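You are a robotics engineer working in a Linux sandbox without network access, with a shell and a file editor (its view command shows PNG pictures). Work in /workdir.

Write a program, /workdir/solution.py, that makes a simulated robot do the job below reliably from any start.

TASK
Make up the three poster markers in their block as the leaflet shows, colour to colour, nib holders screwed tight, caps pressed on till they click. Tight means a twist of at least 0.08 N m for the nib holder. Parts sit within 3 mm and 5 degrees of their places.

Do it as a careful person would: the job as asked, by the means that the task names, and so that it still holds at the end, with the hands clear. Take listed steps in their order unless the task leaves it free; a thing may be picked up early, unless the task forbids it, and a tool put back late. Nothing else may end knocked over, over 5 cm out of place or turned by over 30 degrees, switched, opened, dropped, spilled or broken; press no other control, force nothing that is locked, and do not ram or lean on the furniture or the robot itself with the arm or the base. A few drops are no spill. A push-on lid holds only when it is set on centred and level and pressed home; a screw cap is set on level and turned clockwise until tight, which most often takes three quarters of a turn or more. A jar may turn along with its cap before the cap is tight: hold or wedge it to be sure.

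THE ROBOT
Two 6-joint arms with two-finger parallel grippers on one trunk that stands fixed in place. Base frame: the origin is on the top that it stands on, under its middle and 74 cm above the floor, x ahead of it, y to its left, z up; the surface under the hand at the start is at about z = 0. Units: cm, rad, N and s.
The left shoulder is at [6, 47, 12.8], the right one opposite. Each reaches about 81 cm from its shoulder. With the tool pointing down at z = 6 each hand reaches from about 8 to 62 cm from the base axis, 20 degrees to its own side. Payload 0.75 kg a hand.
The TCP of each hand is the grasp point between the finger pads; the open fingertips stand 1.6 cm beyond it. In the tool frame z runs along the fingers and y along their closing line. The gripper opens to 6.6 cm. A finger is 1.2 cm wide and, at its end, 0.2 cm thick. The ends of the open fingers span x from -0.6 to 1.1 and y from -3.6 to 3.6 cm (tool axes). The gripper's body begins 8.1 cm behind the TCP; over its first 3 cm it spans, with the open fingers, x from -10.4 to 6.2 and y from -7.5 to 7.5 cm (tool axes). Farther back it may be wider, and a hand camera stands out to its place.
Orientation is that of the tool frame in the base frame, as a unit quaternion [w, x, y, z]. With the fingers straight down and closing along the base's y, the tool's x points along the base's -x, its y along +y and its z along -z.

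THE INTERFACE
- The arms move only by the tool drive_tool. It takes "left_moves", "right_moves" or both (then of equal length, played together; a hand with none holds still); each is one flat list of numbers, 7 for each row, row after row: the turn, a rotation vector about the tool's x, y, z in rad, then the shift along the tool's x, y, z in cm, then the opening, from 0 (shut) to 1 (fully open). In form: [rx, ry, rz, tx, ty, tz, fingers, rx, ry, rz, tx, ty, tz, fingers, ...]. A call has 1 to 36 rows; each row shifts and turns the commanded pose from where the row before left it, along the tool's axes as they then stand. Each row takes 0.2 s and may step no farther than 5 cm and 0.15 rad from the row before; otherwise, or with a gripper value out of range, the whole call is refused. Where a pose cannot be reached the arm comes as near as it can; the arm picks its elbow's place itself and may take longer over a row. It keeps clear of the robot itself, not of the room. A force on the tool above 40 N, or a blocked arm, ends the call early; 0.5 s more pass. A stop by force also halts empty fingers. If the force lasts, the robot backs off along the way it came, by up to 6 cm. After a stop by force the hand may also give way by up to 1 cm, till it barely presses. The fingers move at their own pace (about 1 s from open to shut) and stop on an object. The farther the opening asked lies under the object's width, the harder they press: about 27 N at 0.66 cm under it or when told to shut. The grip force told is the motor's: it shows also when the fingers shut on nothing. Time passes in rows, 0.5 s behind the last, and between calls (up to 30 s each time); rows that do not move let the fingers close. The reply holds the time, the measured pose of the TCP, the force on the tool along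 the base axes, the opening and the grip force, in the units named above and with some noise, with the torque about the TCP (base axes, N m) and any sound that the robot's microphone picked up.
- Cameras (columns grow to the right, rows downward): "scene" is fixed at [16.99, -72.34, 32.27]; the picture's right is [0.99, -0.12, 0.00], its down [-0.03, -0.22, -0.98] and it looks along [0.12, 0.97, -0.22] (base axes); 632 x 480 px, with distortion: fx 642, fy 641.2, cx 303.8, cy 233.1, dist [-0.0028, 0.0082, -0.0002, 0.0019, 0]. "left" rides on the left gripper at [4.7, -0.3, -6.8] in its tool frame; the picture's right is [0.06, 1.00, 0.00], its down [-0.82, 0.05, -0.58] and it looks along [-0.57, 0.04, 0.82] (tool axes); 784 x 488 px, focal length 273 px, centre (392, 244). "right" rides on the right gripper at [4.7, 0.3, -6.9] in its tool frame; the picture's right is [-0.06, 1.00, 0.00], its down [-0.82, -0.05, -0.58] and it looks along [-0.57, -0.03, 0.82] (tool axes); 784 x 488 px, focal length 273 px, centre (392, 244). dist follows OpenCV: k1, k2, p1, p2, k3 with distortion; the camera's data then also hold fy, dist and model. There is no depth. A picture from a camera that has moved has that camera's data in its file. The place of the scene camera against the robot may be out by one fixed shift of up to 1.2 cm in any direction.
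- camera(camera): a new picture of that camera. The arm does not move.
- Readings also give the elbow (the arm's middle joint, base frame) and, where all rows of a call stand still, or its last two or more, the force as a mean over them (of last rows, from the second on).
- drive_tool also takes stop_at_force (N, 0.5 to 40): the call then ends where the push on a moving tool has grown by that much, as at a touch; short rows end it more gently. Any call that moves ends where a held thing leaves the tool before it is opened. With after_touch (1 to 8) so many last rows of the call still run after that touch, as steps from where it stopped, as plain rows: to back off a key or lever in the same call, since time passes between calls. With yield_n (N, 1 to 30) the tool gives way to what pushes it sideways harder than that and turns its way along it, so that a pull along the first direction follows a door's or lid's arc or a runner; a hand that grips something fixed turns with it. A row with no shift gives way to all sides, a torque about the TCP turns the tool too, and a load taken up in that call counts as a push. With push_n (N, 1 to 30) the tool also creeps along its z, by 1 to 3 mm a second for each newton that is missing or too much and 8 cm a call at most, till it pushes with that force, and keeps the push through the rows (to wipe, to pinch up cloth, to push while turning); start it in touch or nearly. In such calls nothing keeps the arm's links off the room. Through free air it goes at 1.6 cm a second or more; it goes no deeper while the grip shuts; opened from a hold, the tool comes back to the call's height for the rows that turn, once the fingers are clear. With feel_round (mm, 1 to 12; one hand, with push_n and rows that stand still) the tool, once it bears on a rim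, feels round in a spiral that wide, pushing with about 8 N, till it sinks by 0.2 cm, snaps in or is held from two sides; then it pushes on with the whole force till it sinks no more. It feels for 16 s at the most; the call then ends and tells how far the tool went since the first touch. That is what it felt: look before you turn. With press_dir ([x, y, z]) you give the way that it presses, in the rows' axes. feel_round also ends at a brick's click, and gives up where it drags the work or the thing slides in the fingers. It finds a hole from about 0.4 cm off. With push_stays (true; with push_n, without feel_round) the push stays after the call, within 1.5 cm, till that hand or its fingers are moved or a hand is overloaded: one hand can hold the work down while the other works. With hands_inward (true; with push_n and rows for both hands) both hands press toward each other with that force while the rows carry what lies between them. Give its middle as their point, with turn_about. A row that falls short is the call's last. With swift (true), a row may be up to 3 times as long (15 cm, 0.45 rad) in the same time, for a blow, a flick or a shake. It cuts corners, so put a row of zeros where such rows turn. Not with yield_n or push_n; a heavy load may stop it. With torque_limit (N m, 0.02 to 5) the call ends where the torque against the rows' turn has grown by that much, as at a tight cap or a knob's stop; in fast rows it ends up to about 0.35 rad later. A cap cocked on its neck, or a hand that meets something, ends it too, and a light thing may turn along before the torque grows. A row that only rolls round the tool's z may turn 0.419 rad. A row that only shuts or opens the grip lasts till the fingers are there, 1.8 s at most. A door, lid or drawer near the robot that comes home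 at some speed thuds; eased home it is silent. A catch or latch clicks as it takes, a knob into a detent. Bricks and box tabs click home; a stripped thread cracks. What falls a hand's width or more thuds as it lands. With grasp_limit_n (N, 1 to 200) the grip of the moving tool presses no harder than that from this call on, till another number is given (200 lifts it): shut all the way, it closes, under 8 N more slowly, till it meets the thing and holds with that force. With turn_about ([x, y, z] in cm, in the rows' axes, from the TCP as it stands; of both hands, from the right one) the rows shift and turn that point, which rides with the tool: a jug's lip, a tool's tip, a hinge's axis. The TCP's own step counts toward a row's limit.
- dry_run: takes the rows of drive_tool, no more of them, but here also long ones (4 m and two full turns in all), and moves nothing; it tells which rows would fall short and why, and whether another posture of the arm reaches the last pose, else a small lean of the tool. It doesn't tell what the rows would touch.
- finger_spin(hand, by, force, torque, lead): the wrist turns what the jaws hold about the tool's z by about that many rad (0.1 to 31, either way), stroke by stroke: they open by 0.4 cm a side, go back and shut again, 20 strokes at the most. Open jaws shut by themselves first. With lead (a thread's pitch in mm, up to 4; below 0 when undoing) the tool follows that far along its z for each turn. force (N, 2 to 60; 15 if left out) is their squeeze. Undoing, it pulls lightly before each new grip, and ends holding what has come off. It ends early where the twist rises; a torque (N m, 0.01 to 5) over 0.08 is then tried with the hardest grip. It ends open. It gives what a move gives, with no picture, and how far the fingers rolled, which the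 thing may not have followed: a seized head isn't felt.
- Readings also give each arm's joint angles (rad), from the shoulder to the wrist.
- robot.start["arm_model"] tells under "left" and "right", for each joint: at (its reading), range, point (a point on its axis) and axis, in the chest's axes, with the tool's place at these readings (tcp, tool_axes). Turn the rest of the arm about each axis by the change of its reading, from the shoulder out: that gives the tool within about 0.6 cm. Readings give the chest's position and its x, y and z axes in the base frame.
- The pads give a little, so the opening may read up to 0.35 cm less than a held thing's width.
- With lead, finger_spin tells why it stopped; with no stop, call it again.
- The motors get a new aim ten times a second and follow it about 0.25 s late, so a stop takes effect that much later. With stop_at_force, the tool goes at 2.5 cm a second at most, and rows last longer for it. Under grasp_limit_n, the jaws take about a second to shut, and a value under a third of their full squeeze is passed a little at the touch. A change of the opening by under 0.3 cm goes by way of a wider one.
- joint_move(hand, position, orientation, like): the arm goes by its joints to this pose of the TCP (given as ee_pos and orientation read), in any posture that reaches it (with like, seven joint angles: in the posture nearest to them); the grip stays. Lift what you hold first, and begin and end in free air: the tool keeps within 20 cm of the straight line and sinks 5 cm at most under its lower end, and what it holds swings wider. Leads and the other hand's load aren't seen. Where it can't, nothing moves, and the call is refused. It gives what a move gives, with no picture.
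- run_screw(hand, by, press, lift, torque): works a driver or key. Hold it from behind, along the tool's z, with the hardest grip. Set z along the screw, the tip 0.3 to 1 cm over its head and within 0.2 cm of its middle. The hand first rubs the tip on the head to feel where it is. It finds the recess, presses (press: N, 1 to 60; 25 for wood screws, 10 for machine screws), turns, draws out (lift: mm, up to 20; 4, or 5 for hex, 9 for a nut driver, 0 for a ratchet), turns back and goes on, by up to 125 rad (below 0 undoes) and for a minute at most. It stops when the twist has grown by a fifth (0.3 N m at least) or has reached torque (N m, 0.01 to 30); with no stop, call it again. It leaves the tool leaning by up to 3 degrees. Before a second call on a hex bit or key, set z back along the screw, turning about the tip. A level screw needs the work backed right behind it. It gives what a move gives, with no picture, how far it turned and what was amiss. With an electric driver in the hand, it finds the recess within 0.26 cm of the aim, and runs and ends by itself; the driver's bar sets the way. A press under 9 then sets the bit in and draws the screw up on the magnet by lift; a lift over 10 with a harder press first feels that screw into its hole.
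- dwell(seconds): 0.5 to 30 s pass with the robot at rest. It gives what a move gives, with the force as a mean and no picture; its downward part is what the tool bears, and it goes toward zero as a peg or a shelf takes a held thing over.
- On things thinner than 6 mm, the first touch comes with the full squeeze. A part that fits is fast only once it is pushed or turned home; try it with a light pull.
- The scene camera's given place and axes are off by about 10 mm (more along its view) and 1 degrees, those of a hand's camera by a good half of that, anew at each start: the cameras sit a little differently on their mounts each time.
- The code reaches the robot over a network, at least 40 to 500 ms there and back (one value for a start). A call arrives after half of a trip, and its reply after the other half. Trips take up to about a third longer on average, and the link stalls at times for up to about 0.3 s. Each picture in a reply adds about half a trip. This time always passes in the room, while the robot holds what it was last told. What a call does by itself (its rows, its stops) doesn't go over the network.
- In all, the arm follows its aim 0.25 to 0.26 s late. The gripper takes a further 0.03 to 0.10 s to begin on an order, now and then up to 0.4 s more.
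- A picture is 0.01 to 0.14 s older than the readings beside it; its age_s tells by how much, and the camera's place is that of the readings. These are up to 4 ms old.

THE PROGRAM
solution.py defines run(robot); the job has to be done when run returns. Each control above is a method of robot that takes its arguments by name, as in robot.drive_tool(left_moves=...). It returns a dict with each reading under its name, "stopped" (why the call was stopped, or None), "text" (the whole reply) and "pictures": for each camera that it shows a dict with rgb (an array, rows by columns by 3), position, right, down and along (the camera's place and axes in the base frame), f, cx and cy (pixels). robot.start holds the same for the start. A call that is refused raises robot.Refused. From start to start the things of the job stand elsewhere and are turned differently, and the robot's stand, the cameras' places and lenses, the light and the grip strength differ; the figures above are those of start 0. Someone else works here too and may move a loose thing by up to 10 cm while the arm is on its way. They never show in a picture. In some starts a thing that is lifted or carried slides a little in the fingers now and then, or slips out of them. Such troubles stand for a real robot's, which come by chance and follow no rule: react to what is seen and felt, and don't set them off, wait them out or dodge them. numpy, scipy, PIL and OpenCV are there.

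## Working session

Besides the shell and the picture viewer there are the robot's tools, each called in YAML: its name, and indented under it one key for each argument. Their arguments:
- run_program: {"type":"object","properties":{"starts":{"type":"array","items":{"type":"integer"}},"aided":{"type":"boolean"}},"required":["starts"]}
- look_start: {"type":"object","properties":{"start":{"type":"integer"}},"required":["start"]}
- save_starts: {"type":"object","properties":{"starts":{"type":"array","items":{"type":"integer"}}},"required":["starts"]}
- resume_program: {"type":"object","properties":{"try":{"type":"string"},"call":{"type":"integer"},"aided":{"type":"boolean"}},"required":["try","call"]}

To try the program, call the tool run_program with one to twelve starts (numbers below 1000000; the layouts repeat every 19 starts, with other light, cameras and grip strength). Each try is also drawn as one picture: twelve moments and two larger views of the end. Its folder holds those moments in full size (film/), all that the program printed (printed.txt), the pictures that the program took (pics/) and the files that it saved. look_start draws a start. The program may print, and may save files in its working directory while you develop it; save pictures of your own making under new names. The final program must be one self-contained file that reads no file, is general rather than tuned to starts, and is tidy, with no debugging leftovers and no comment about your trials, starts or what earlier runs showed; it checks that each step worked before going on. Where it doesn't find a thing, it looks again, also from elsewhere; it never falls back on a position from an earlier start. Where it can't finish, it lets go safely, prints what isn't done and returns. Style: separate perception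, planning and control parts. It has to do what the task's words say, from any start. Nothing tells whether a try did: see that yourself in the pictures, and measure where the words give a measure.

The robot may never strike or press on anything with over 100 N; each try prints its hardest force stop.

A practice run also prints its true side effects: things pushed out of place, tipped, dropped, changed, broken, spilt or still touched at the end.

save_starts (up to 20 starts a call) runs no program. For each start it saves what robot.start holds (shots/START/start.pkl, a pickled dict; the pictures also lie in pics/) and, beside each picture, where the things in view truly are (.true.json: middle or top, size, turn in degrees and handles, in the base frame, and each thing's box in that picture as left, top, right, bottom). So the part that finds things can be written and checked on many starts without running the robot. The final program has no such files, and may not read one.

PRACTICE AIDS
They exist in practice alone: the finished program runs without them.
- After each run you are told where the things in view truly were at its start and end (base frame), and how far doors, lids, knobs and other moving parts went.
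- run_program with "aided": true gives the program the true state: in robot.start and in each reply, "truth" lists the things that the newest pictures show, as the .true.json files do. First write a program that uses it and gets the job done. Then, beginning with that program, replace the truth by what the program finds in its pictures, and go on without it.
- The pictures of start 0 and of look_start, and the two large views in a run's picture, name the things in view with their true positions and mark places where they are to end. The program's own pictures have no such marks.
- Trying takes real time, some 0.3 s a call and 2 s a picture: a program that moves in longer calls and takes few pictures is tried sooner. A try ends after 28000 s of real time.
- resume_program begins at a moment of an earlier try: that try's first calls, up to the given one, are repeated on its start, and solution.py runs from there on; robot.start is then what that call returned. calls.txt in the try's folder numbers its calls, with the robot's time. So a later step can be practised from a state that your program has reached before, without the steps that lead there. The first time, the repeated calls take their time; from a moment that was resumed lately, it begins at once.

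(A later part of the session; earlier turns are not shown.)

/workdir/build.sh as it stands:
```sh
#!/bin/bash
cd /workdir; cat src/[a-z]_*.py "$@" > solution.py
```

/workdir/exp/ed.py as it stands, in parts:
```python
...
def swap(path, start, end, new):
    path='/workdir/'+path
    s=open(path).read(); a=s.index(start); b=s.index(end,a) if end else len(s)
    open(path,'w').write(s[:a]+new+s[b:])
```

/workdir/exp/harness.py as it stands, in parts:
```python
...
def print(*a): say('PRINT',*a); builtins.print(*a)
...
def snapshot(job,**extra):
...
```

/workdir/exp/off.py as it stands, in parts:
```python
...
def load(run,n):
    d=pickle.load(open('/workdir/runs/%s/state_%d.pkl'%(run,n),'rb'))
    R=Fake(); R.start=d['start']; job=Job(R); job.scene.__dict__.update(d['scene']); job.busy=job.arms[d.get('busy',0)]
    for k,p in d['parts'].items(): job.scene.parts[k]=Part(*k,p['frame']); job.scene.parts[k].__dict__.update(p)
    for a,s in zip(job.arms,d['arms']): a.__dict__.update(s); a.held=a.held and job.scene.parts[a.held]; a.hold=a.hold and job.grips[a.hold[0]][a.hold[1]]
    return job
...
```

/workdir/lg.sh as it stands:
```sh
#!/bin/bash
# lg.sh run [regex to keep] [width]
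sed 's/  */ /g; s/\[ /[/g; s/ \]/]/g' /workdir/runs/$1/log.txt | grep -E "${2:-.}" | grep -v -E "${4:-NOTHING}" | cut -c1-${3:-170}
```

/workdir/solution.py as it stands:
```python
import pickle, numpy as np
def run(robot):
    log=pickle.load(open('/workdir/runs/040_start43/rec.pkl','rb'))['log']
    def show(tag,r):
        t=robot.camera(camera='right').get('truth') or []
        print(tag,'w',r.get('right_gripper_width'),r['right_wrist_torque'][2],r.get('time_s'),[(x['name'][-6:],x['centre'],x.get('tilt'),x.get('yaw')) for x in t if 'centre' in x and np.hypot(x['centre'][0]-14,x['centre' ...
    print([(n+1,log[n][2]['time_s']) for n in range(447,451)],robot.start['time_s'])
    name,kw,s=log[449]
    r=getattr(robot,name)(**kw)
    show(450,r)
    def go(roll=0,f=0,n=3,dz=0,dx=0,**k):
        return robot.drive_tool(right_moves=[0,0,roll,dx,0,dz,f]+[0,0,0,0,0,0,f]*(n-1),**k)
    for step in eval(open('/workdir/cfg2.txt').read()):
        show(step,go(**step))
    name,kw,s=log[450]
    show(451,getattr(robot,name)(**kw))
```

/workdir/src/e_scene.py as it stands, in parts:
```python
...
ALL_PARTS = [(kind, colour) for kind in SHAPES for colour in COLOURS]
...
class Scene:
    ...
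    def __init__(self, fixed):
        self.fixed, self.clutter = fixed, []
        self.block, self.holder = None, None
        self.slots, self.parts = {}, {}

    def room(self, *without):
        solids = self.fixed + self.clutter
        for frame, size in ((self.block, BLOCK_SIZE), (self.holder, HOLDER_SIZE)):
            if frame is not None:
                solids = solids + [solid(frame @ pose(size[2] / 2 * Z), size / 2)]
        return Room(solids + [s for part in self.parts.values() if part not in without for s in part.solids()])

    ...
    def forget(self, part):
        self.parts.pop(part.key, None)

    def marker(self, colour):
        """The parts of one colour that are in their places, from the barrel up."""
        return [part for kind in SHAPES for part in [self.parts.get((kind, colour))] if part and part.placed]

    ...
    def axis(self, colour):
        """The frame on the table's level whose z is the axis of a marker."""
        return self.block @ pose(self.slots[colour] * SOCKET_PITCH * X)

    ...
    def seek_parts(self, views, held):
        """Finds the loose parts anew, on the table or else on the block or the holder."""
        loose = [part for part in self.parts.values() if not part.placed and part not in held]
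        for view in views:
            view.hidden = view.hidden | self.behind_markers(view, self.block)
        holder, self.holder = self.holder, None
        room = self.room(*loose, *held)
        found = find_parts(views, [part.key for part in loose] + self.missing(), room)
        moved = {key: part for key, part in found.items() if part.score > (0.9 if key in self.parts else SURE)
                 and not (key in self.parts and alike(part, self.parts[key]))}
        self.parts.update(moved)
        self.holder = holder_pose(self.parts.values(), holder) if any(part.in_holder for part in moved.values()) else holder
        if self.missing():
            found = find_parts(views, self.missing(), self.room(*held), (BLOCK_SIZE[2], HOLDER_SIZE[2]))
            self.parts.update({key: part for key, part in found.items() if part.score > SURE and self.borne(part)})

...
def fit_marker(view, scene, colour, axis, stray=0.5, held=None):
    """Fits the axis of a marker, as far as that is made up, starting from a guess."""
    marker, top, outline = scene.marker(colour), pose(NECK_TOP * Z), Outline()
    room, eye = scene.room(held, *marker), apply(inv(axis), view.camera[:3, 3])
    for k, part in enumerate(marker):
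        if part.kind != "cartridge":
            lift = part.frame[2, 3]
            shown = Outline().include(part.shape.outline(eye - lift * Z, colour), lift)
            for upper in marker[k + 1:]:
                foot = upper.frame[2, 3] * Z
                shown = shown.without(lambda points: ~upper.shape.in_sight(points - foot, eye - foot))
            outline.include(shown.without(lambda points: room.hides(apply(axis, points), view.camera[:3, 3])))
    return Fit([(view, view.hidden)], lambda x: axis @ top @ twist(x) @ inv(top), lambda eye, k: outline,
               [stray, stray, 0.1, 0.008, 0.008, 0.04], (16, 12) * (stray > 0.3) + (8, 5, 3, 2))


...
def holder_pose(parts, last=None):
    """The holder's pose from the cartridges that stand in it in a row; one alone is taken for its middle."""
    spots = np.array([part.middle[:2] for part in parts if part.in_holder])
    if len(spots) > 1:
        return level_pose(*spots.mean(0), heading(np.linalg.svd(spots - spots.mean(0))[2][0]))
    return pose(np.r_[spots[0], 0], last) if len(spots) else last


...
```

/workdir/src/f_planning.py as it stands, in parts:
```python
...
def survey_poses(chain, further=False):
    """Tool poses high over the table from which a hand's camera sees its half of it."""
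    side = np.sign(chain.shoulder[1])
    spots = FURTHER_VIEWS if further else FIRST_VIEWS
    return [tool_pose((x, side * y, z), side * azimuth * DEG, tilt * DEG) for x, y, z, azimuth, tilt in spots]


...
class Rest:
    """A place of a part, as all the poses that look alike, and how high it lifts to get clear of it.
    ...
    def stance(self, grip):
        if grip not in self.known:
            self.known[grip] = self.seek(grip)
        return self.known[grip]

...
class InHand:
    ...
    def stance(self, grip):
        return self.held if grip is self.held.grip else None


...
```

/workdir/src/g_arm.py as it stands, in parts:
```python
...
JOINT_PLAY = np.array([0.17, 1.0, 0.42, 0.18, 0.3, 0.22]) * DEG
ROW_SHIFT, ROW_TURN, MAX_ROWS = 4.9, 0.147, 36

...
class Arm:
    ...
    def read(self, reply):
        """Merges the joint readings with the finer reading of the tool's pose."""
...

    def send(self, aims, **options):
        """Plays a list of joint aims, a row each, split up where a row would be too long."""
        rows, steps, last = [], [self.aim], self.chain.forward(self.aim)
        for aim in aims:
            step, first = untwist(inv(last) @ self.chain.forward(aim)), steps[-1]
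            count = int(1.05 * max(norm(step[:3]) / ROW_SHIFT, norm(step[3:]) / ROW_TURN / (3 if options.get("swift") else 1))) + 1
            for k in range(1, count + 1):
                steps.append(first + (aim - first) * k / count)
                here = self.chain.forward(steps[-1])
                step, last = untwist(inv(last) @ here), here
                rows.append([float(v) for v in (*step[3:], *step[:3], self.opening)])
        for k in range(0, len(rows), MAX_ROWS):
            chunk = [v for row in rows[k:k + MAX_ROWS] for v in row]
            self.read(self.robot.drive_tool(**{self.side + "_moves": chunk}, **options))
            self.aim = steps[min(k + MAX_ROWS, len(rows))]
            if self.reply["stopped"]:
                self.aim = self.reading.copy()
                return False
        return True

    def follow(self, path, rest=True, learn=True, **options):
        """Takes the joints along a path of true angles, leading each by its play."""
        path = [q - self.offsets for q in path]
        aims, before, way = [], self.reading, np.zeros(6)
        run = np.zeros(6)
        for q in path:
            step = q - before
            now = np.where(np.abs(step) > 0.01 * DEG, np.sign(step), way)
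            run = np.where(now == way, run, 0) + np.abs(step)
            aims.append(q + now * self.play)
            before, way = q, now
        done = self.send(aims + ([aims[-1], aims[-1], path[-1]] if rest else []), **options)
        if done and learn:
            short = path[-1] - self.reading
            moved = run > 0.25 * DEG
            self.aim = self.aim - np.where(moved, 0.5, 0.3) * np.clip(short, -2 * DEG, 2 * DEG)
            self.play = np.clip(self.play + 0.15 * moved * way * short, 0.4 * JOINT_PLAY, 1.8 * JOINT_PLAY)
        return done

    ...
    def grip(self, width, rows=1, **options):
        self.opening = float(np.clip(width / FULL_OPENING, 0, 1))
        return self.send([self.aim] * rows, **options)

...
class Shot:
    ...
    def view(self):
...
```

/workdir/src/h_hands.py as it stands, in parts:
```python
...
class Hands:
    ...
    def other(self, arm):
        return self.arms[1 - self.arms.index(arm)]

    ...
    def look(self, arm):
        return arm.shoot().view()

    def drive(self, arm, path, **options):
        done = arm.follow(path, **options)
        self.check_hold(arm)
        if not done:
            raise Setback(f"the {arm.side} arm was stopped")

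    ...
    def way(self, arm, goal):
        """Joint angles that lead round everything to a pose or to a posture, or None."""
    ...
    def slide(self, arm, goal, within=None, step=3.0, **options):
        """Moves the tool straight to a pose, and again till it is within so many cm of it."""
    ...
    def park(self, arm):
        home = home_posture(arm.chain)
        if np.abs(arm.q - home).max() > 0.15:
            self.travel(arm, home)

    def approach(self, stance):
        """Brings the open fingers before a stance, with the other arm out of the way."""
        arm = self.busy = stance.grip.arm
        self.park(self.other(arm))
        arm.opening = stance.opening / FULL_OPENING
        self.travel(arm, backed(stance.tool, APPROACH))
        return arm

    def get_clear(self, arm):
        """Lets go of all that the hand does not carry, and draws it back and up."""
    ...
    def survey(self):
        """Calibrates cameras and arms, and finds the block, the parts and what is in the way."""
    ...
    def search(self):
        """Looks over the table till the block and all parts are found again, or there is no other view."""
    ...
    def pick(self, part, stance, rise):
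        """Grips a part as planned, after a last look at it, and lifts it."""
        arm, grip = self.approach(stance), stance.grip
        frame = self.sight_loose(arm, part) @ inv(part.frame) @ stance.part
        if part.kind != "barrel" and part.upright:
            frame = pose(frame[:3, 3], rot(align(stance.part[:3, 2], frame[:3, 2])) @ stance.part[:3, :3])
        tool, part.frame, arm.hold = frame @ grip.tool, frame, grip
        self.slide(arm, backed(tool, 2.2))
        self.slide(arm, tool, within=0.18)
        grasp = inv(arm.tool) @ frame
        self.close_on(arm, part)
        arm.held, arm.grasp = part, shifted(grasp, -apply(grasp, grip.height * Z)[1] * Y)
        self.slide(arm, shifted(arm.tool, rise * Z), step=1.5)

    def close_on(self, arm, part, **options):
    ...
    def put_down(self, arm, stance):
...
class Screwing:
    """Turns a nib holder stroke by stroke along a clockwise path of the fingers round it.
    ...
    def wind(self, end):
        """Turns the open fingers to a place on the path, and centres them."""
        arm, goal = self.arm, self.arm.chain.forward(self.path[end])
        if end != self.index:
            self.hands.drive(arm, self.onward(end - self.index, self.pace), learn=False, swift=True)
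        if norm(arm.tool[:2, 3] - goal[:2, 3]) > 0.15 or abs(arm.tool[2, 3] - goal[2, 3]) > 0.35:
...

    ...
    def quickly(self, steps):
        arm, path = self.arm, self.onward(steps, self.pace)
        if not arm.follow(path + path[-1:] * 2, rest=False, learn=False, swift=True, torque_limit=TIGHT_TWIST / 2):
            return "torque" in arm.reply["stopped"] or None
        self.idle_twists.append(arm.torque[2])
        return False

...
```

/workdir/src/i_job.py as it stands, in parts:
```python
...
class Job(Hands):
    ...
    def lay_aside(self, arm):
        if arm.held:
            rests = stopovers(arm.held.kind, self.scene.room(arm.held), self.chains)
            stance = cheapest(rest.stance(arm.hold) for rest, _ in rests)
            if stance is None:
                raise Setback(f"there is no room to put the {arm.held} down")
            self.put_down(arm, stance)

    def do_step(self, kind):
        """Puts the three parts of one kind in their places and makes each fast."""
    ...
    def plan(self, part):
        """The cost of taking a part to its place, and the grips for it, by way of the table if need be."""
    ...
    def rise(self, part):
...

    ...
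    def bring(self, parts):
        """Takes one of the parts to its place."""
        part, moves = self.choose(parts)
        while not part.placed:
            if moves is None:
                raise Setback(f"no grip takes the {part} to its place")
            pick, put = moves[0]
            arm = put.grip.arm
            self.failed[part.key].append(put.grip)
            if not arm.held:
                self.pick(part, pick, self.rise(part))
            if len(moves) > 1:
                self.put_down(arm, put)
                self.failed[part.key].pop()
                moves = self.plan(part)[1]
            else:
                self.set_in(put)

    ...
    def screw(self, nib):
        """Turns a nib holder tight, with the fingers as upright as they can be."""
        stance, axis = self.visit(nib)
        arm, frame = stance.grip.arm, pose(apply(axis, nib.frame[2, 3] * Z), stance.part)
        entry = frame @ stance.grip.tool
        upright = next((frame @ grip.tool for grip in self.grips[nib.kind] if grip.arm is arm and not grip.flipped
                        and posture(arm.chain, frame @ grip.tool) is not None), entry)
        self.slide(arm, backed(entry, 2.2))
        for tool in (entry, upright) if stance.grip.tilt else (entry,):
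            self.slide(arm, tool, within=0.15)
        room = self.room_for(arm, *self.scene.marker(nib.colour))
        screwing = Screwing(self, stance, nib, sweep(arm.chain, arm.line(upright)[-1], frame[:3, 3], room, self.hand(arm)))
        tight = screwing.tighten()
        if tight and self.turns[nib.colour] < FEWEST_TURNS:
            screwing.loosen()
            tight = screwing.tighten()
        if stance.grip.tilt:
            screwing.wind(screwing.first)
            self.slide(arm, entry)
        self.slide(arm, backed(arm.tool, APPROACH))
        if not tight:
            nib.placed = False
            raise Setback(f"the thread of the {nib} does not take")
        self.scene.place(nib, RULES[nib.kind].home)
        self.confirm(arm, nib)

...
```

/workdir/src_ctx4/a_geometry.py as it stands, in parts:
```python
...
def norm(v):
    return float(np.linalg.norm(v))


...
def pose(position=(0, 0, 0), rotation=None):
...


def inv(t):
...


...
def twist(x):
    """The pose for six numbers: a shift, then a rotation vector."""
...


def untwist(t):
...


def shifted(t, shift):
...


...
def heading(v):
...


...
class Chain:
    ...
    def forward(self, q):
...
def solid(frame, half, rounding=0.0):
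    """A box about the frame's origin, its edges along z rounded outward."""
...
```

View /tmp/m.png

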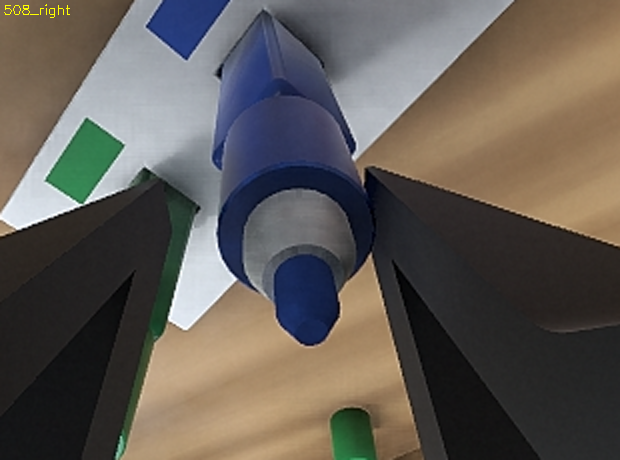

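```bash
cd /workdir && cp solution_039.py solution.py
cat exp/off.py; ls runs/040_start45/state*; ./py - <<'EOF'
import pickle
d=pickle.load(open('runs/040_start38/rec.pkl','rb'))
s=d['log'][182][2]
print([k for k in s if not k.startswith(('left','right'))], s['stopped'], [ (k,s[k]) for k in s if 'reach' in k or 'short' in k])
print(s['text'][-400:])
EOF
./lg.sh 040_start45 'PLAN|PRINT|SCREW' 120 | awk -F'[][ ]' '$2>=225'
```

```text
# offline loading of snapshots and views
from dev import *
import dev
class Fake:
    Refused=Exception
def load(run,n):
    d=pickle.load(open('/workdir/runs/%s/state_%d.pkl'%(run,n),'rb'))
    R=Fake(); R.start=d['start']; job=Job(R); job.scene.__dict__.update(d['scene']); job.busy=job.arms[d.get('busy',0)]
    for k,p in d['parts'].items(): job.scene.parts[k]=Part(*k,p['frame']); job.scene.parts[k].__dict__.update(p)
    for a,s in zip(job.arms,d['arms']): a.__dict__.update(s); a.held=a.held and job.scene.parts[a.held]; a.hold=a.hold and job.grips[a.hold[0]][a.hold[1]]
    return job
def views_of(run):
    D=pickle.load(open('/workdir/runs/%s/rec.pkl'%run,'rb')); fs=sorted((f for f in glob.glob('/workdir/runs/%s/pics/*.png'%run) if '/000_' not in f),key=lambda f:int(f.split('/')[-1].split('_')[0]))
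    cams=[i+D['base']+1 for i,e in enumerate(D['log']) if e[0]=='camera']; fs=fs[-len(cams):]
    for V in D['views']:
        V['file']=fs[cams.index(V['n'])]; V['truth']=D['log'][V['n']-D['base']-1][2].get('truth')
    return D['views']
def setup(V):
    v=View(loadpic(V['file']),V['camera'],V['balance'],V['tint']); v.hidden=v.fingers=v.cover(finger_hulls(V['width']),V['tool'])
    S=Scene([solid(pose((0,0,-50)),(1,1,1))]); S.block=V['block']; S.slots=V['slots']; S.holder=V['holder']
    for k,(f,pl) in V['parts'].items(): S.parts[k]=Part(*k,f); S.parts[k].placed=pl
    held=V['held'] and S.parts[V['held']]
    if held: v.hidden=v.fingers|v.cover(held.shape.hulls(),V['tool']@V['grasp'])
    return v,S,held
def true_near(V,name,p,r=2.5):
    c=[t for t in V['truth'] or [] if name in t['name'] and 'centre' in t and norm(np.array(t['centre'])-p)<r]
    return min(c,key=lambda t:norm(np.array(t['centre'])-p)) if c else None
def draw(v,fits,name,s=1.5):
    im=cv2.resize(np.clip(v.image[:,:,::-1]*1.25,0,255).astype(np.uint8),None,fx=s,fy=s,interpolation=cv2.INTER_CUBIC)
    for f in fits:
        for p in v.project(apply(f.pose,f.matches[0].points)):
            q=(p+.5)*s-.5
            if np.abs(q).max()<1e4: cv2.circle(im,(int(round(q[0])),int(round(q[1]))),1,(0,255,255),-1)
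    cv2.imwrite(name,im)
runs/040_start45/state_105.pkl
runs/040_start45/state_119.pkl
runs/040_start45/state_138.pkl
runs/040_start45/state_161.pkl
runs/040_start45/state_181.pkl
runs/040_start45/state_190.pkl
runs/040_start45/state_203.pkl
runs/040_start45/state_223.pkl
runs/040_start45/state_239.pkl
runs/040_start45/state_251.pkl
runs/040_start45/state_26.pkl
runs/040_start45/state_260.pkl
runs/040_start45/state_272.pkl
runs/040_start45/state_289.pkl
runs/040_start45/state_29.pkl
runs/040_start45/state_301.pkl
runs/040_start45/state_309.pkl
runs/040_start45/state_321.pkl
runs/040_start45/state_329.pkl
runs/040_start45/state_343.pkl
runs/040_start45/state_366.pkl
runs/040_start45/state_411.pkl
runs/040_start45/state_43.pkl
runs/040_start45/state_433.pkl
runs/040_start45/state_490.pkl
runs/040_start45/state_504.pkl
runs/040_start45/state_516.pkl
runs/040_start45/state_78.pkl
runs/040_start45/state_96.pkl
['stopped', 'text', 'time_s', 'chest position', 'chest axes', 'truth', 'pictures'] None [('right hand out of reach, approached as far as the arm can', 'row 30 (row 30: the arm would meet the other arm; short by 0.4 cm and 0.0 rad)')]
ght_joint angles: [1.251, 0.332, 0.0, 1.011, 0.005, 1.332, -0.127]
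right_elbow: [10.79, -32.4, 39.19]
right hand out of reach, approached as far as the arm can: row 30 (row 30: the arm would meet the other arm; short by 0.4 cm and 0.0 rad)
right joints allow a turn about the tool's z of: [3.142, 0.0]
chest position: [0.01, 0.01, 12.8]
chest axes: [[1.0, 0.0, 0.0], [0.0, 1.0, 0.0], [0.0, 0.0, 1.0]]
[239 445s 585] PRINT Setback: the left arm was stopped.
[251 466s 625] PLAN red nib holder [7.28 9.84 2.69] l0/1.8 cost 1.5 0s
[260 480s 652] PRINT Setback: the left arm was stopped.
[272 502s 689] PLAN red nib holder [7.28 9.84 2.69] l0/1.8 cost 3.0 0s
[289 528s 738] PRINT Setback: the left arm was stopped.
[301 549s 777] PLAN red nib holder [7.28 9.84 2.69] l0/1.8 cost 4.5 1s
[309 563s 802] PRINT Setback: the left arm was stopped.
[321 584s 843] PLAN red nib holder [7.28 9.84 2.69] l0/1.8 > l12/1.8 cost 4.8 1s
[329 599s 864] PRINT Setback: the red nib holder is not where it was.
[343 625s 897] PLAN red nib holder [13.05 -5.47 2.65] l12/1.8 cost 1.8 1s
[366 662s 952] SCREW red nib holder
[411 738s 1071] SCREWED red nib holder 3.03
[411 738s 1074] PLAN blue nib holder [23.45 -8.84 2.65] cost inf 2s
[411 738s 1074] PLAN green nib holder [40.28 -19.2 2.65] r0/1.8 cost 0.0 0s
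[433 779s 1128] SCREW green nib holder
[490 878s 1287] SCREWED green nib holder 3.07
[490 878s 1290] PLAN blue nib holder [23.45 -8.84 2.65] cost inf 3s
[490 878s 1290] PRINT Setback: no grip takes the blue nib holder to its place.
[504 907s 1327] PLAN blue nib holder [23.45 -8.84 2.65] cost inf 3s
[504 907s 1327] PRINT Setback: no grip takes the blue nib holder to its place.
[516 933s 1361] PLAN blue nib holder [23.45 -8.84 2.65] cost inf 2s
[516 933s 1361] PRINT Setback: no grip takes the blue nib holder to its place.
```

```bash
cd /workdir && ./lg.sh 040_start41 . 150 | awk -F'[][ ]' '$2>=85 && $2<=101'; ./lg.sh 040_start41 'TRUTH|SEARCHED|PLAN|PRINT' 1500 | awk -F'[][ ]' '$2>=100 && $2<=260' | ./py -c "
import sys,re
for l in sys.stdin:
    if 'TRUTH' in l: print(l[:18],[x for x in re.findall(r'barrel\[[^\]]*\].: \d+',l) if '5.9]' not in x])
    elif 'SEARCHED' in l: print(l[:30],re.findall(r'\(.red barrel[^)]*\)',l))
    else: print(l.strip()[:120])"
```

```text
[85 185s 243] DROP red barrel at [18.64 16.83 7.3] share 0.90
[87 187s 246] shut 2.09 22.9
[88 189s 248] travel l err [-0.02 0.18 1.37]
[89 189s 250] fit_held [0.03 -0.01 -0.01] [-0.6 0. 0.6] share 0.37 n 28
[89 189s 250] fit_block [0.18 0.02 0.04] [0. -0.1 0.5] share 0.83 n 29
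[89 189s 250] ENTER red barrel
[90 192s 253] slide l [21.92 16.9 10.29] err [-0.06 0.04 0.22] [0.4 -0.4 -0.8] F [-3. 1.7 17.9] w 2.15 q2 1.57
[91 192s 255] fit_held [0.11 -0.01 -0.13] [-1.1 1.7 1.9] share 0.41 n 32
[91 192s 255] fit_block None
[94 197s 263] slide l [21.97 17.07 9.35] err [0.03 -0.01 -0.01] [0.3 0.1 0.1] F [-3.3 5.8 17.3] w 2.15 q2 1.58
[95 199s 267] slide l [21.98 17.06 8.3] err [-0.01 0.08 0.15] [0.4 -0.1 0.2] F [-1.9 3.2 17.9] w 2.12 q2 1.59
[95 199s 267] ENTERED red barrel [-0.04 0.11 2.85]
[96 201s 271] slide l [21.98 17.06 6.15] err [0.11 0.39 -0.54] [1.4 0.2 0.7] F [-0.8 8.6 10.1] w 2.12 q2 1.61
[96 201s 271] LOWERED red barrel [-0.1 0.52 0.02]
[99 206s 277] slide l [20.77 14.06 8.49] err [-0.05 -0.06 -1.22] [0.2 0.1 0.4] F [-1.1 -1.7 -0.2] w 3.22 q2 1.43
[100 206s 279] fit_marker [0. 0. 0.] [0. 0. 0.] share 0.00 n 0 at [22.13 17.37 6.] 
[100 206s 279] PRINT Setback: the red barrel is not in its place.
[100 206s 279] SNAP
[100 206s 279] PRINT Setback: the red barrel is not in its place.
[115 239s 316] TRU ["barrel[23.3, 25.2, 2.8]': 113"]
[126 267s 351] TRU ["barrel[23.3, 25.2, 2.8]': 113"]
[137 301s 394] TRU ["barrel[23.3, 25.2, 2.8]': 113"]
[137 301s 401] SEARCHED [] [(' ["('red barrel', [24.2, 24.7, 1.1], False, 1.0)"]
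[137 301s 401] PLAN red barrel [24.22 24.72 1.1] l60/4.6 cost 2.1 0s
[139 313s 412] PRINT Setback: the red barrel is not where it was.
[153 342s 446] TRU ["barrel[23.3, 25.2, 2.8]': 113"]
[164 370s 482] TRU ["barrel[23.3, 25.2, 2.8]': 113"]
[175 405s 527] TRU ["barrel[23.3, 25.2, 2.8]': 113"]
[175 405s 535] SEARCHED [] [(' ["('red barrel', [24.2, 24.7, 1.1], False, 1.1)"]
[175 405s 535] PLAN red barrel [24.22 24.72 1.1] l45/4.6 cost 2.1 0s
[202 479s 643] PRINT Setback: the left arm does not reach.
[216 510s 680] TRU ["barrel[22.2, 18.1, 4.5]': 90"]
[216 510s 682] SEARCHED [] [(' ["('red barrel', [22.1, 17.9, 6.0], True, 1.1)"]
[216 510s 682] PLAN red barrel [22.11 17.86 5.99] l24/4.6 cost 0.9 0s
[218 516s 688] PRINT Setback: the red barrel is not where it was.
[232 544s 718] TRU ["barrel[22.2, 18.1, 4.5]': 90"]
[232 544s 721] SEARCHED [] [(' ["('red barrel', [22.9, 18.1, 4.5], False, 1.6)"]
[232 544s 722] PLAN red barrel [22.92 18.06 4.49] l90/4.6_ > l52/4.6 cost 9.2 1s
[246 575s 758] PLAN red barrel [11.51 7.43 1.1] r45/4.6 cost 3.5 0s
```

```bash
cd /workdir && ./lg.sh 040_start45 . 165 'TRUTH|SEARCH|SNAP' | awk -F'[][ ]' '($2>=223 && $2<=240) || ($2>=251 && $2<=260)|| ($2>=321 && $2<=329)'; ./py - <<'EOF'
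from exp.off import *
job=load('040_start45',490); S=job.scene
p=S.parts['nib holder','blue']; rule=RULES[p.kind]
print(S.block[:3,3],heading(S.block[:3,0])/DEG,[ (c.shape if hasattr(c,'shape') else c) for c in []])
goal=Rest(p.kind,S.axis('blue')@pose(rule.foot*Z),S.room(p,*S.marker('blue')),rule.mouth-rule.foot+1.4,True)
start=Rest(p.kind,p.frame,S.room(p),2.5)
for g in job.grips[p.kind]:
    a,b=start.stance(g),goal.stance(g)
    if a or b: print(g.arm.side,g.tilt,g.flipped,a and round(a.cost,1),b and round(b.cost,1))
for k,q in S.parts.items(): print(k,q.middle,q.placed,q.upright)
EOF
```

```text
[223 421s 549] fit_marker [0.23 0.1 -0.13] [0.4 0.2 1.3] share 0.91 n 73 at [23.87 1.93 5.87] barrel[23.6, 2.1, 5.9] t0 tridge[23.6, 2.1, 7.0] t0
[223 421s 549] presence green cartridge 0.82
[223 421s 550] PLAN red nib holder [7.45 9.83 2.65] l0/1.8 cost 0.0 1s
[224 426s 553] travel l err [0.12 -0.1 0.13]
[225 426s 555] fit_loose [-0.17 0.01 0.04] [0.1 -0.4 -3.5] share 0.98 n 97
[225 426s 555] paint red nib holder 0.86 1.00
[226 427s 556] slide l [7.33 9.51 4.94] err [0.3 -0.03 0.15] [-0. -0.3 0.3] F [-0.4 1.5 -1.] w 4.62 q2 1.92
[227 429s 557] slide l [7.36 9.52 2.74] err [0.06 0.01 0.06] [-0.1 -0.2 -0.] F [-0.4 -1.5 0.] w 4.62 q2 1.95
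[228 430s 559] shut 2.2 32.9
[229 432s 561] slide l [7.42 9.52 5.3] err [-0. 0.02 -0.06] [0. -0. 0.] F [0.8 -1.9 -0.5] w 2.2 q2 1.92
[229 432s 561] DROP red nib holder at [7.38 9.87 2.48] share 0.00
[231 434s 563] shut 1.43 33.3
[232 437s 568] travel l err [-0.1 0.02 -0.08]
[233 437s 570] fit_held [0.27 0.01 0.11] [-0.7 6.2 0.1] share 0.16 n 10
[233 437s 570] fit_block [0.05 0.14 -0.02] [0. -0. 0.] share 0.93 n 39
[233 437s 570] fit_marker [0.06 -0.03 -0.05] [0. 0.1 1.4] share 0.70 n 47 at [22.44 14.35 5.95] barrel[22.1, 14.3, 5.9] t0 tridge[22.0, 14.3, 7.0] t0
[233 437s 570] ENTER red nib holder
[234 439s 573] slide l [22.52 14.16 16.76] err [-0.37 -0.13 -0.01] [-0.3 0.4 -0.3] F [-5.2 3.2 -2.4] w 1.43 q2 1.72
[235 439s 574] fit_held [0.04 -0.03 0.26] [1. 3.5 -0.3] share 0.13 n 8
[235 439s 574] fit_marker [-0.41 -0.08 -0.] [-0.2 0.1 -0.6] share 0.08 n 5 at [22.29 14.76 6.] barrel[22.7, 14.4, 6.2] t7 tridge[22.9, 14.5, 7.2] t8 holder[21.8, 14.
[238 443s 582] slide l [22.52 14.16 15.81] err [-0.46 -0.31 0.66] [-1.2 0.2 -0.3] F [-8.2 -3. 15.2] w 1.41 q2 1.74
[239 445s 585] << {} stopped in row 6 (left hand): the force on the tool passed its limit at 40 N (the readings are from after the stop); the commanded pose is now t
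[239 445s 585] slide l [22.51 14.16 14.76] err [-0.66 -0.54 1.29] [-2. 0.4 -0.3] F [-2.4 0.6 0.3] w 1.43 q2 1.75
[239 445s 585] PRINT Setback: the left arm was stopped.
[251 466s 625] PLAN red nib holder [7.28 9.84 2.69] l0/1.8 cost 1.5 0s
[252 471s 632] travel l err [-0.08 -0.04 -0.1]
[253 471s 633] fit_held [0.24 -0.02 0.43] [0.1 9.9 -0.1] share 0.20 n 13
[253 471s 633] fit_block [-0.03 -0.04 -0.] [0. -0.1 0.] share 0.88 n 38
[253 471s 633] fit_marker [0.02 0.01 -0.05] [-0. 0.1 1.] share 0.64 n 44 at [22.46 14.39 5.95] barrel[22.1, 14.4, 5.9] t0 tridge[22.1, 14.4, 7.0] t0
[253 471s 633] ENTER red nib holder
[255 474s 638] slide l [22.53 14.2 16.76] err [-0.24 -0. 0.] [0. 0.3 -0.1] F [-5.3 2.7 -3.5] w 1.43 q2 1.72
[256 474s 640] fit_held [0.02 -0.02 0.09] [0.5 4.7 -0.3] share 0.15 n 9
[256 474s 640] fit_marker [-0.32 -0.13 0.02] [-0.3 0.1 -1.9] share 0.11 n 7 at [22.26 14.71 6.02] barrel[22.7, 14.5, 6.2] t7 tridge[22.8, 14.5, 7.2] t8 holder[21.9, 
[259 479s 648] slide l [22.53 14.2 15.81] err [-0.27 -0.1 0.38] [-0.6 0.2 0.1] F [-4.4 -3.5 12.2] w 1.43 q2 1.74
[260 480s 652] << {} stopped in row 7 (left hand): the force on the tool passed its limit at 40 N (the readings are from after the stop); the commanded pose is now t
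[260 480s 652] slide l [22.53 14.2 14.76] err [-0.46 -0.4 1.36] [-1.9 0.3 0.1] F [-1.6 -0.7 2.9] w 1.43 q2 1.75
[260 480s 652] PRINT Setback: the left arm was stopped.
[321 584s 843] PLAN red nib holder [7.28 9.84 2.69] l0/1.8 > l12/1.8 cost 4.8 1s
[322 591s 851] travel l err [0.12 -0.13 -0.19]
[323 591s 853] fit_held [0.25 -0.01 0.07] [-1. 5.4 -0.1] share 0.18 n 12
[324 592s 855] slide l [13.08 -6.33 3.56] err [0.11 -0.28 1.35] [-1. -0.2 0.] F [0.9 -2.1 13.3] w 1.43 q2 1.06
[325 595s 858] slide l [13.08 -6.33 2.51] err [0.15 -0.52 2.38] [-2.5 -0.4 0.] F [-0.8 5.3 22.] w 1.43 q2 1.08
[328 599s 863] slide l [13.17 -6.64 9.7] err [-0.01 0.22 -1.51] [1.8 0.2 -0.3] F [0. 0.9 -2.5] w 4.64 q2 1.00
[329 599s 864] fit_loose [0.04 -0.77 0.] [0.1 -0. 2.6] share 0.08 n 7
[329 599s 864] paint red nib holder 0.07 1.00
[329 599s 864] PRINT Setback: the red nib holder is not where it was.
[23.246  8.404  0.   ] -84.65966069189307 []
left 0 False None 0.0
left 12 False None 1.8
left 24 False None 3.7
left 35 False None 5.4
left 45 False None 7.0
left 52 False None 8.0
right 12 False None 2.6
right 24 False None 3.7
right 35 False None 5.4
right 45 False None 6.9
right 52 False None 8.0
('cap', 'red') [36.291  3.22   1.601] False True
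('cap', 'green') [35.599 -1.197  1.601] False True
('cap', 'blue') [ 26.45  -23.536   1.6  ] False True
('nib holder', 'blue') [23.451 -8.835  2.651] False True
('nib holder', 'green') [23.823  2.231 12.7  ] True True
('cartridge', 'red') [22.669 14.577  7.   ] True True
('barrel', 'blue') [23.246  8.404  5.9  ] True True
('cartridge', 'blue') [23.246  8.404  7.   ] True True
('barrel', 'green') [23.823  2.231  5.9  ] True True
('barrel', 'red') [22.669 14.577  5.9  ] True True
('cartridge', 'green') [23.823  2.231  7.   ] True True
('nib holder', 'red') [22.669 14.577 12.7  ] True True
```

```bash
cd /workdir && ./py - <<'EOF'
import glob,re,numpy as np
rows=[]
for f in sorted(glob.glob('runs/03[678]_*/log.txt')):
    part=None
    for l in open(f):
        m=re.search(r'PLAN (\w+) ([a-z ]+) \[',l)
        if m: part=m.group(2)
        m=re.search(r'^\[(\d+).*fit_held \[(.*?)\] \[(.*?)\] share (\S+) n (\d+)',l)
        if m: rows.append((f.split('/')[1],int(m.group(1)),part,np.array(m.group(2).split(),float),np.array(m.group(3).split(),float),float(m.group(4)),int(m.group(5))))
print(len(rows))
for k in ('barrel','cartridge','nib holder','cap'):
    R=[r for r in rows if r[2]==k]; s=np.array([r[5] for r in R]); print(k,len(R),'share pct',np.percentile(s,[0,1,5,25,50]).round(2),'n',np.percentile([r[6] for r in R],[0,1,5,50]))
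for r in rows:
    if np.linalg.norm(r[3])>0.45 or np.abs(r[4]).max()>5 or r[5]<0.5: print(*r)
EOF
grep -h '<<' runs/03[678]_*/log.txt | sed 's/^[^<]*<<//' | sed 's/[0-9.]\+/N/g' | cut -c1-130 | sort | uniq -c | sort -rn | head -12
```

```text
675
barrel 185 share pct [0.48 0.56 0.75 0.91 0.95] n [35.   46.52 55.2  62.  ]
cartridge 177 share pct [0.74 0.8  0.86 0.91 0.94] n [49.   50.76 72.   90.  ]
nib holder 157 share pct [0.6  0.66 0.73 0.81 0.85] n [47.   48.68 53.8  61.  ]
cap 156 share pct [0.53 0.7  0.76 0.84 0.92] n [ 9.   10.55 13.   19.  ]
036_start76 73 barrel [ 0.04  0.   -0.05] [-0.5  0.4  0. ] 0.48 59
037_start88 103 barrel [-0.54 -0.    0.73] [0.5 7.9 0.3] 0.9 61
037_start90 56 barrel [0.22 0.   0.3 ] [-0.7 -6.7  0.2] 0.74 93
038_start100 74 barrel [-0.21  0.01  0.28] [-0.3  5.3 -0.9] 0.97 66
038_start95 409 cap [-0.12 -0.   -0.44] [-0.5  0.2 -0. ] 0.97 15
     70  {} heard: snap
     20  {'push_n': N, 'feel_round': N} the left tool went since the first touch: [-N, N, -N] | stopped in row N (left hand): it sank and 
      8  {} right hand out of reach, approached as far as the arm can: row N (row N: the arm would meet the robot's body; short by N cm an
      5  {'push_n': N} heard: snap
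      4  {'push_n': N, 'feel_round': N} the left tool went since the first touch: [N, N, -N] | stopped in row N (left hand): it sank and b
      3  {'push_n': N, 'feel_round': N} the right tool went since the first touch: [-N, N, -N] | stopped in row N (right hand): it sank an
      2  {'push_n': N, 'feel_round': N} the right tool went since the first touch: [N, N, -N] | stopped in row N (right hand): it sank and
      2  {'push_n': N, 'feel_round': N} the left tool went since the first touch: [-N, N, -N]
      2  {'push_n': N, 'feel_round': N} the left tool went since the first touch: [-N, -N, -N] | stopped in row N (left hand): it sank and
      1  {'push_n': N, 'feel_round': N} the left tool went since the first touch: [N, N, -N]
      1  {'push_n': N, 'feel_round': N} the left tool went since the first touch: [N, -N, -N] | stopped in row N (left hand): it sank and 
      1  {'push_n': N, 'feel_round': N} the left tool went since the first touch: [N, -N, -N]
```

```bash
cd /workdir && ./py - <<'EOF'
from exp.off import *
for n in (181,203,490): print(n,load('040_start45',n).scene.holder[:3,3])
d=pickle.load(open('runs/040_start41/rec.pkl','rb'))
for name,kw,s in d['log'][110:116]:
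    for t in s.get('truth') or []:
        if t.get('tilt',0)>100: print(t); break
EOF
sed -n 140,181p src/c_shapes.py; cat exp/ed.py; grep -n "class Fit" -A62 src/b_vision.py
```

```text
181 [ 33.244 -14.614   0.   ]
203 [26.23  -3.072  0.   ]
490 [26.23  -3.072  0.   ]
{'name': 'marker barrel', 'centre': [23.3, 25.2, 2.8], 'size': [2.2, 2.2, 10.2], 'yaw': -43.0, 'tilt': 113, 'foot_top_z': [-0.4, 5.9]}
{'name': 'marker barrel', 'centre': [23.3, 25.2, 2.8], 'size': [2.2, 2.2, 10.2], 'yaw': -43.0, 'tilt': 113, 'foot_top_z': [-0.4, 5.9]}
{'name': 'marker barrel', 'centre': [23.3, 25.2, 2.8], 'size': [2.2, 2.2, 10.2], 'yaw': -43.0, 'tilt': 113, 'foot_top_z': [-0.4, 5.9]}
{'name': 'marker barrel', 'centre': [23.3, 25.2, 2.8], 'size': [2.2, 2.2, 10.2], 'yaw': -43.0, 'tilt': 113, 'foot_top_z': [-0.4, 5.9]}
{'name': 'marker barrel', 'centre': [23.3, 25.2, 2.8], 'size': [2.2, 2.2, 10.2], 'yaw': -43.0, 'tilt': 113, 'foot_top_z': [-0.4, 5.9]}
{'name': 'marker barrel', 'centre': [23.3, 25.2, 2.8], 'size': [2.2, 2.2, 10.2], 'yaw': -43.0, 'tilt': 113, 'foot_top_z': [-0.4, 5.9]}
        self.patches = np.vstack([sides, foot, neck.patches])

    def in_sight(self, points, eye):
        body = solid(pose(self.shoulder / 2 * Z), (self.half, self.half, self.shoulder / 2))
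        return ~Room([body]).hides(points, eye, -0.05)

    def hulls(self):
        return [box_corners((-self.half, -self.half, 0), (self.half, self.half, self.shoulder))] + self.neck.hulls()

    def outline(self, eye, colour, white="white"):
        outline, middle = Outline(), self.shoulder / 2 * Z
        core = np.array([self.half, self.half, self.shoulder / 2]) - self.rounding
        for k in range(3):
            along, u, v = np.roll(np.eye(3), -k, 0)
            for a, b in ((-1, -1), (-1, 1), (1, -1), (1, 1)):
                point = middle + (a * u + b * v) * core
                normal = unit(np.cross(along, eye - point))
                normal *= np.sign(normal @ (a * u + b * v))
                if a * (normal @ u) >= 0 and b * (normal @ v) >= 0:
                    point = point + self.rounding * normal
                    outline.line(point - along * core, point + along * core, normal, colour,
                                 26 if k == 2 else 7, trim=0.02 if k == 2 else 0.05)
        if eye[2] > self.shoulder + 1:
            ring = heading(eye) + np.linspace(-1.25, 1.25, 21)
            radial = np.c_[np.cos(ring), np.sin(ring), 0 * ring]
            outline.add(self.neck.radius * radial + self.shoulder * Z, np.cross(Z, radial), Z, colour)
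        return outline.include(self.neck.outline(eye, colour, white).without(lambda points: ~self.in_sight(points, eye)))


BARREL = Barrel(1.1, 0.15, 9.25, Turned([(0.9, 9.25, "white"), (0.9, 10.2, "white"), (0.78, 10.2, None), (0, 10.2, None)]))
CARTRIDGE = Turned([(0, 0, "colour"), (0.625, 0, "colour"), (0.625, 9.85, "colour"), (0.625, 10.2, "white"),
                    (0.625, 11.2, "white"), (0.52, 11.5, "white"), (0, 11.5, None)])
NIB_HOLDER = Turned([(0, 0, "colour"), (1.2, 0, "colour"), (1.2, 3.1, "colour"), (0.8, 3.1, "white"), (0.8, 3.7, "white"),
                     (0.55, 4.2, "white"), (0.38, 4.2, "colour"), (0.38, 4.9, "colour"), (0.2, 5.3, "colour"), (0, 5.3, None)])
CAP = Turned([(0, 0, "colour"), (1.125, 0, "colour"), (1.125, 3.1, "colour"), (1.05, 3.2, "colour"), (0, 3.2, None)])
NECK_TOP = SOCKET_FLOOR + BARREL.height
SHAPES = {"barrel": BARREL, "cartridge": CARTRIDGE, "nib holder": NIB_HOLDER, "cap": CAP}


def part_solids(shape, frame):
    return [solid(frame @ pose((low + high) / 2 * Z), (half, half, (high - low) / 2), rounding)
            for low, high, half, rounding in shape.pieces]
def sub(path, old, new, count=1):
    path='/workdir/'+path
    s=open(path).read()
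    assert old in s, (path, old[:60])
    open(path,'w').write(s.replace(old,new,count))
def swap(path, start, end, new):
    path='/workdir/'+path
    s=open(path).read(); a=s.index(start); b=s.index(end,a) if end else len(s)
    open(path,'w').write(s[:a]+new+s[b:])
231:class Fit:
232-    """Moves a model till its outline lies on the edges in one or more views.
233-
234-    sights holds (view, hidden pixels or None); place(x) gives the model's pose in the views'
235-    frame; shape(eye, k) gives its outline for view k; spread is how far x may stray from zero.
236-    """
237-
238-    def __init__(self, sights, place, shape, spread, reaches=(8, 5, 3, 2), x=None):
239-        spread = np.asarray(spread, float)
240-        eyes = [inv(view.camera) for view, _ in sights]
241-        x = np.zeros(len(spread)) if x is None else np.array(x, float)
242-
243-        def match(reach):
244-            locals_ = [eye @ place(x) for eye in eyes]
245-            return [Matches(view, shape(inv(local)[:3, 3], k), local, reach, hidden)
246-                    for k, ((view, hidden), local) in enumerate(zip(sights, locals_))]
247-
248-        def residuals(y):
249-            at = place(y)
250-            return np.concatenate([w * m.errors(eye @ at) for w, m, eye in zip(weights, matches, eyes)] + [y / spread])
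251-
252-        for reach in reaches:
253-            matches = match(reach)
254-            for scale in (reach, reach / 2.5):
255-                weights = [np.sqrt(m.trust(eye @ place(x), scale)) / max(reach / 3, 0.6) for m, eye in zip(matches, eyes)]
256-                x, self.info = gauss_newton(residuals, x, 2)
257-        self.x, self.pose, self.matches = x, place(x), matches
258-        self.sigma = np.sqrt(np.diag(np.linalg.inv(self.info)))
259-        self.count = sum(m.support(eye @ self.pose)[1] for m, eye in zip(matches, eyes))
260-        self.share = self.count / max(sum(len(m.points) for m in matches), 1)
```

```bash
cd /workdir && mkdir -p bak && cp -r src bak/src_039 && ./py - <<'EOF'
from exp.ed import *
sub('src/g_arm.py','ROW_SHIFT, ROW_TURN, MAX_ROWS = 4.9, 0.147, 36','ROW_SHIFT, ROW_TURN, MAX_ROWS = 4.7, 0.14, 36')
swap('src/g_arm.py','    def send(self, aims','    def follow(','''    def strides(self, start, end, swift):
        """The way between two joint aims in pieces that a row can take, as (aim, step of the tool)."""
        for count in itertools.count(1):
            aims = np.linspace(start, end, count + 1)
            tools = [self.chain.forward(aim) for aim in aims]
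            steps = [untwist(inv(a) @ b) for a, b in zip(tools, tools[1:])]
            if all(norm(step[:3]) < ROW_SHIFT and norm(step[3:]) < ROW_TURN * (3 if swift else 1) for step in steps):
                return list(zip(aims[1:], steps))

    def send(self, aims, **options):
        """Plays a list of joint aims; tells whether the arm went all the way."""
        rows = [row for a, b in zip([self.aim] + aims, aims) for row in self.strides(a, b, options.get("swift"))]
        for k in range(0, len(rows), MAX_ROWS):
            chunk = rows[k:k + MAX_ROWS]
            moves = [float(v) for _, step in chunk for v in (*step[3:], *step[:3], self.opening)]
            self.read(self.robot.drive_tool(**{self.side + "_moves": moves}, **options))
            if self.reply["stopped"] or "out of reach" in self.reply["text"]:
                self.aim = self.reading.copy()
                return False
            self.aim = chunk[-1][0]
        return True

''')
sub('src/h_hands.py','''return "torque" in arm.reply["stopped"] or None''','''return "torque" in str(arm.reply["stopped"]) or None''')
sub('src/h_hands.py','''        arm = self.busy = stance.grip.arm
        self.park(self.other(arm))
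        arm.opening''','''        arm = self.engage(stance.grip.arm)
        arm.opening''')
sub('src/h_hands.py','''    def approach(self, stance):
        """Brings the open fingers before a stance, with the other arm out of the way."""''','''    def engage(self, arm):
        """Gives one arm the table, with the other out of the way."""
        self.busy = arm
        self.park(self.other(arm))
        return arm

    def approach(self, stance):
        """Brings the open fingers before a stance."""''')
sub('src/i_job.py','''            arm = put.grip.arm
''','''            arm = self.engage(put.grip.arm)
''')
sub('src/i_job.py','''            self.put_down(arm, stance)

    def do_step''','''            self.put_down(self.engage(arm), stance)

    def do_step''')
sub('src/i_job.py','''        if stance.grip.tilt:
            screwing.wind(screwing.first)
            self.slide(arm, entry)
''','''        screwing.leave()
        if stance.grip.tilt:
            screwing.wind(screwing.first)
            self.slide(arm, entry)
''')
open('src/h_hands.py','a').write('''
    def leave(self):
        """Turns the open fingers back, so that the nib holder cannot cling to one of them as they rise."""
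        self.wind(max(self.index - 3, 0))
''')
sub('src/e_scene.py','''    return Fit([(view, view.hidden)], lambda x: axis @ top @ twist(x) @ inv(top), lambda eye, k: outline,
               [stray, stray, 0.1, 0.008, 0.008, 0.04], (16, 12) * (stray > 0.3) + (8, 5, 3, 2))
''','''
    def attempt(reaches, x=None):
        return Fit([(view, view.hidden)], lambda y: axis @ top @ twist(y) @ inv(top), lambda eye, k: outline,
                   [stray, stray, 0.1, 0.008, 0.008, 0.04], reaches, x)

    fit = attempt((16, 12) * (stray > 0.3) + (8, 5, 3, 2))
    if fit.share < 0.5:
        starts = np.linspace(-1.6 * stray, 1.6 * stray, 5)
        best = max((attempt((5, 3, 2), [a, b, 0, 0, 0, 0]) for a in starts for b in starts), key=lambda other: other.count)
        fit = best if best.share > 0.6 else fit
    return fit
''')
sub('src/e_scene.py','''        self.slots, self.parts = {}, {}
''','''        self.slots, self.parts, self.lifted = {}, {}, set()
''')
sub('src/e_scene.py','''        self.holder = holder_pose(self.parts.values(), holder) if any(part.in_holder for part in moved.values()) else holder
''','''        stock = [part for part in self.parts.values() if part.in_holder and part.key not in self.lifted]
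        self.holder = holder_pose(stock, holder) if any(part.key in moved for part in stock) else holder
''')
sub('src/h_hands.py','''        self.slide(arm, shifted(arm.tool, rise * Z), step=1.5)
''','''        self.scene.lifted.add(part.key)
        self.slide(arm, shifted(arm.tool, rise * Z), step=1.5)
''')
EOF
head -16 src/a_geometry.py; cat dev.py | head -20
cat > exp/scatter.py <<'EOF'


# dev only: drops many parts and records pictures of them
import random
def experiment(job):
    rng=random.Random(int(np.asarray(job.robot.start['pictures']['left']['rgb']).astype(int).sum()))
    job.survey(); S=job.scene
    order=[k for k in ALL_PARTS if k[0]!='barrel']+[('barrel','red')]
    rng.shuffle(order)
    for key in order:
        part=S.parts.get(key)
        if part is None: continue
        try:
            moves=job.plan(part)[1]
            if not moves: continue
            pick,put=moves[0]; arm=put.grip.arm
            job.pick(part,pick,job.rise(part))
            path=job.way(arm,shifted(put.tool,(RULES[part.kind].mouth-RULES[part.kind].foot+1.4 if len(moves)==1 else 3)*Z))
            k=int(rng.random()*len(path or []))
            if k: arm.follow(path[:k],rest=False,learn=False)
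            say('DROP',part,(arm.tool@arm.grasp)[:3,3]); arm.grip(arm.width+1.2); arm.held=None; S.forget(part)
        except Setback as e: say('SETBACK',e)
        try: job.get_clear(job.busy)
        except Setback as e: say('SETBACK',e)
    S.clutter=S.clutter+[solid(pose((25,0,5)),(25,38,6))]
    snapshot(job)
    for further in (False,True):
        for arm in job.arms:
            job.park(job.other(arm)); arm.opening=1.0
            for tool in survey_poses(arm.chain,further):
                path=job.way(arm,tool)
                if path: job.drive(arm,path); job.look(arm)
    S.clutter=S.clutter[:-1]
    snapshot(job)
EOF
echo "{}" > cfg.txt
```

```text
import cv2
import numpy as np
from scipy.spatial.transform import Rotation

# ======================================================================
# Geometry: poses are 4 x 4 matrices, lengths are cm, angles are rad
# ======================================================================

X, Y, Z = np.eye(3)
DEG = np.pi / 180


def unit(v):
    v = np.asarray(v, float)
    return v / np.maximum(np.linalg.norm(v, axis=-1, keepdims=True), 1e-12)

import glob,sys,json,pickle
_src=''.join(open(f).read() for f in sorted(glob.glob('/workdir/src/[a-z]_*.py')))
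exec(compile(_src,'all.py','exec'))
np.set_printoptions(precision=3, suppress=True, linewidth=200)
def loadpic(p):
    p=p[:-4] if p.endswith('.png') else p
    d=json.load(open(p+'.json')); d={k:(np.array(v) if isinstance(v,list) else v) for k,v in d.items()}
    d['rgb']=cv2.imread(p+'.png')[:,:,::-1].copy(); return d
def campose(d):
    R=np.stack([d['right'],d['down'],d['along']],1); u,_,v=np.linalg.svd(R); return pose(d['position'],u@v)
def qpose(rep,side):
    q=rep[side+'_orientation']; return pose(rep[side+'_ee_pos'],Rotation.from_quat([q[1],q[2],q[3],q[0]]).as_matrix())
def loadrun(run):
    L=pickle.load(open(run+'/log.pkl','rb')); fs=[f for f in sorted(glob.glob(run+'/pics/*.png')) if '/000_' not in f]
    pics=[e for e in L['log'] if e['kind']=='pic']
    for e,f in zip(pics,fs): e['file']=f
    return L['start'],pics,L['log']
from tools import zoom
def viewof(e,run=None):
    v=View(loadpic(e['file']),e['camera']); v.hidden=v.cover(finger_hulls(e['width']),e['tool']); return v
```

```bash
cd /workdir && sed -i '1i import itertools\n' src/a_geometry.py && head -6 src/a_geometry.py && ./build.sh exp/harness.py exp/scatter.py && ./py -c "import ast;ast.parse(open('solution.py').read())"
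```

```text
import itertools

import cv2
import numpy as np
from scipy.spatial.transform import Rotation
```

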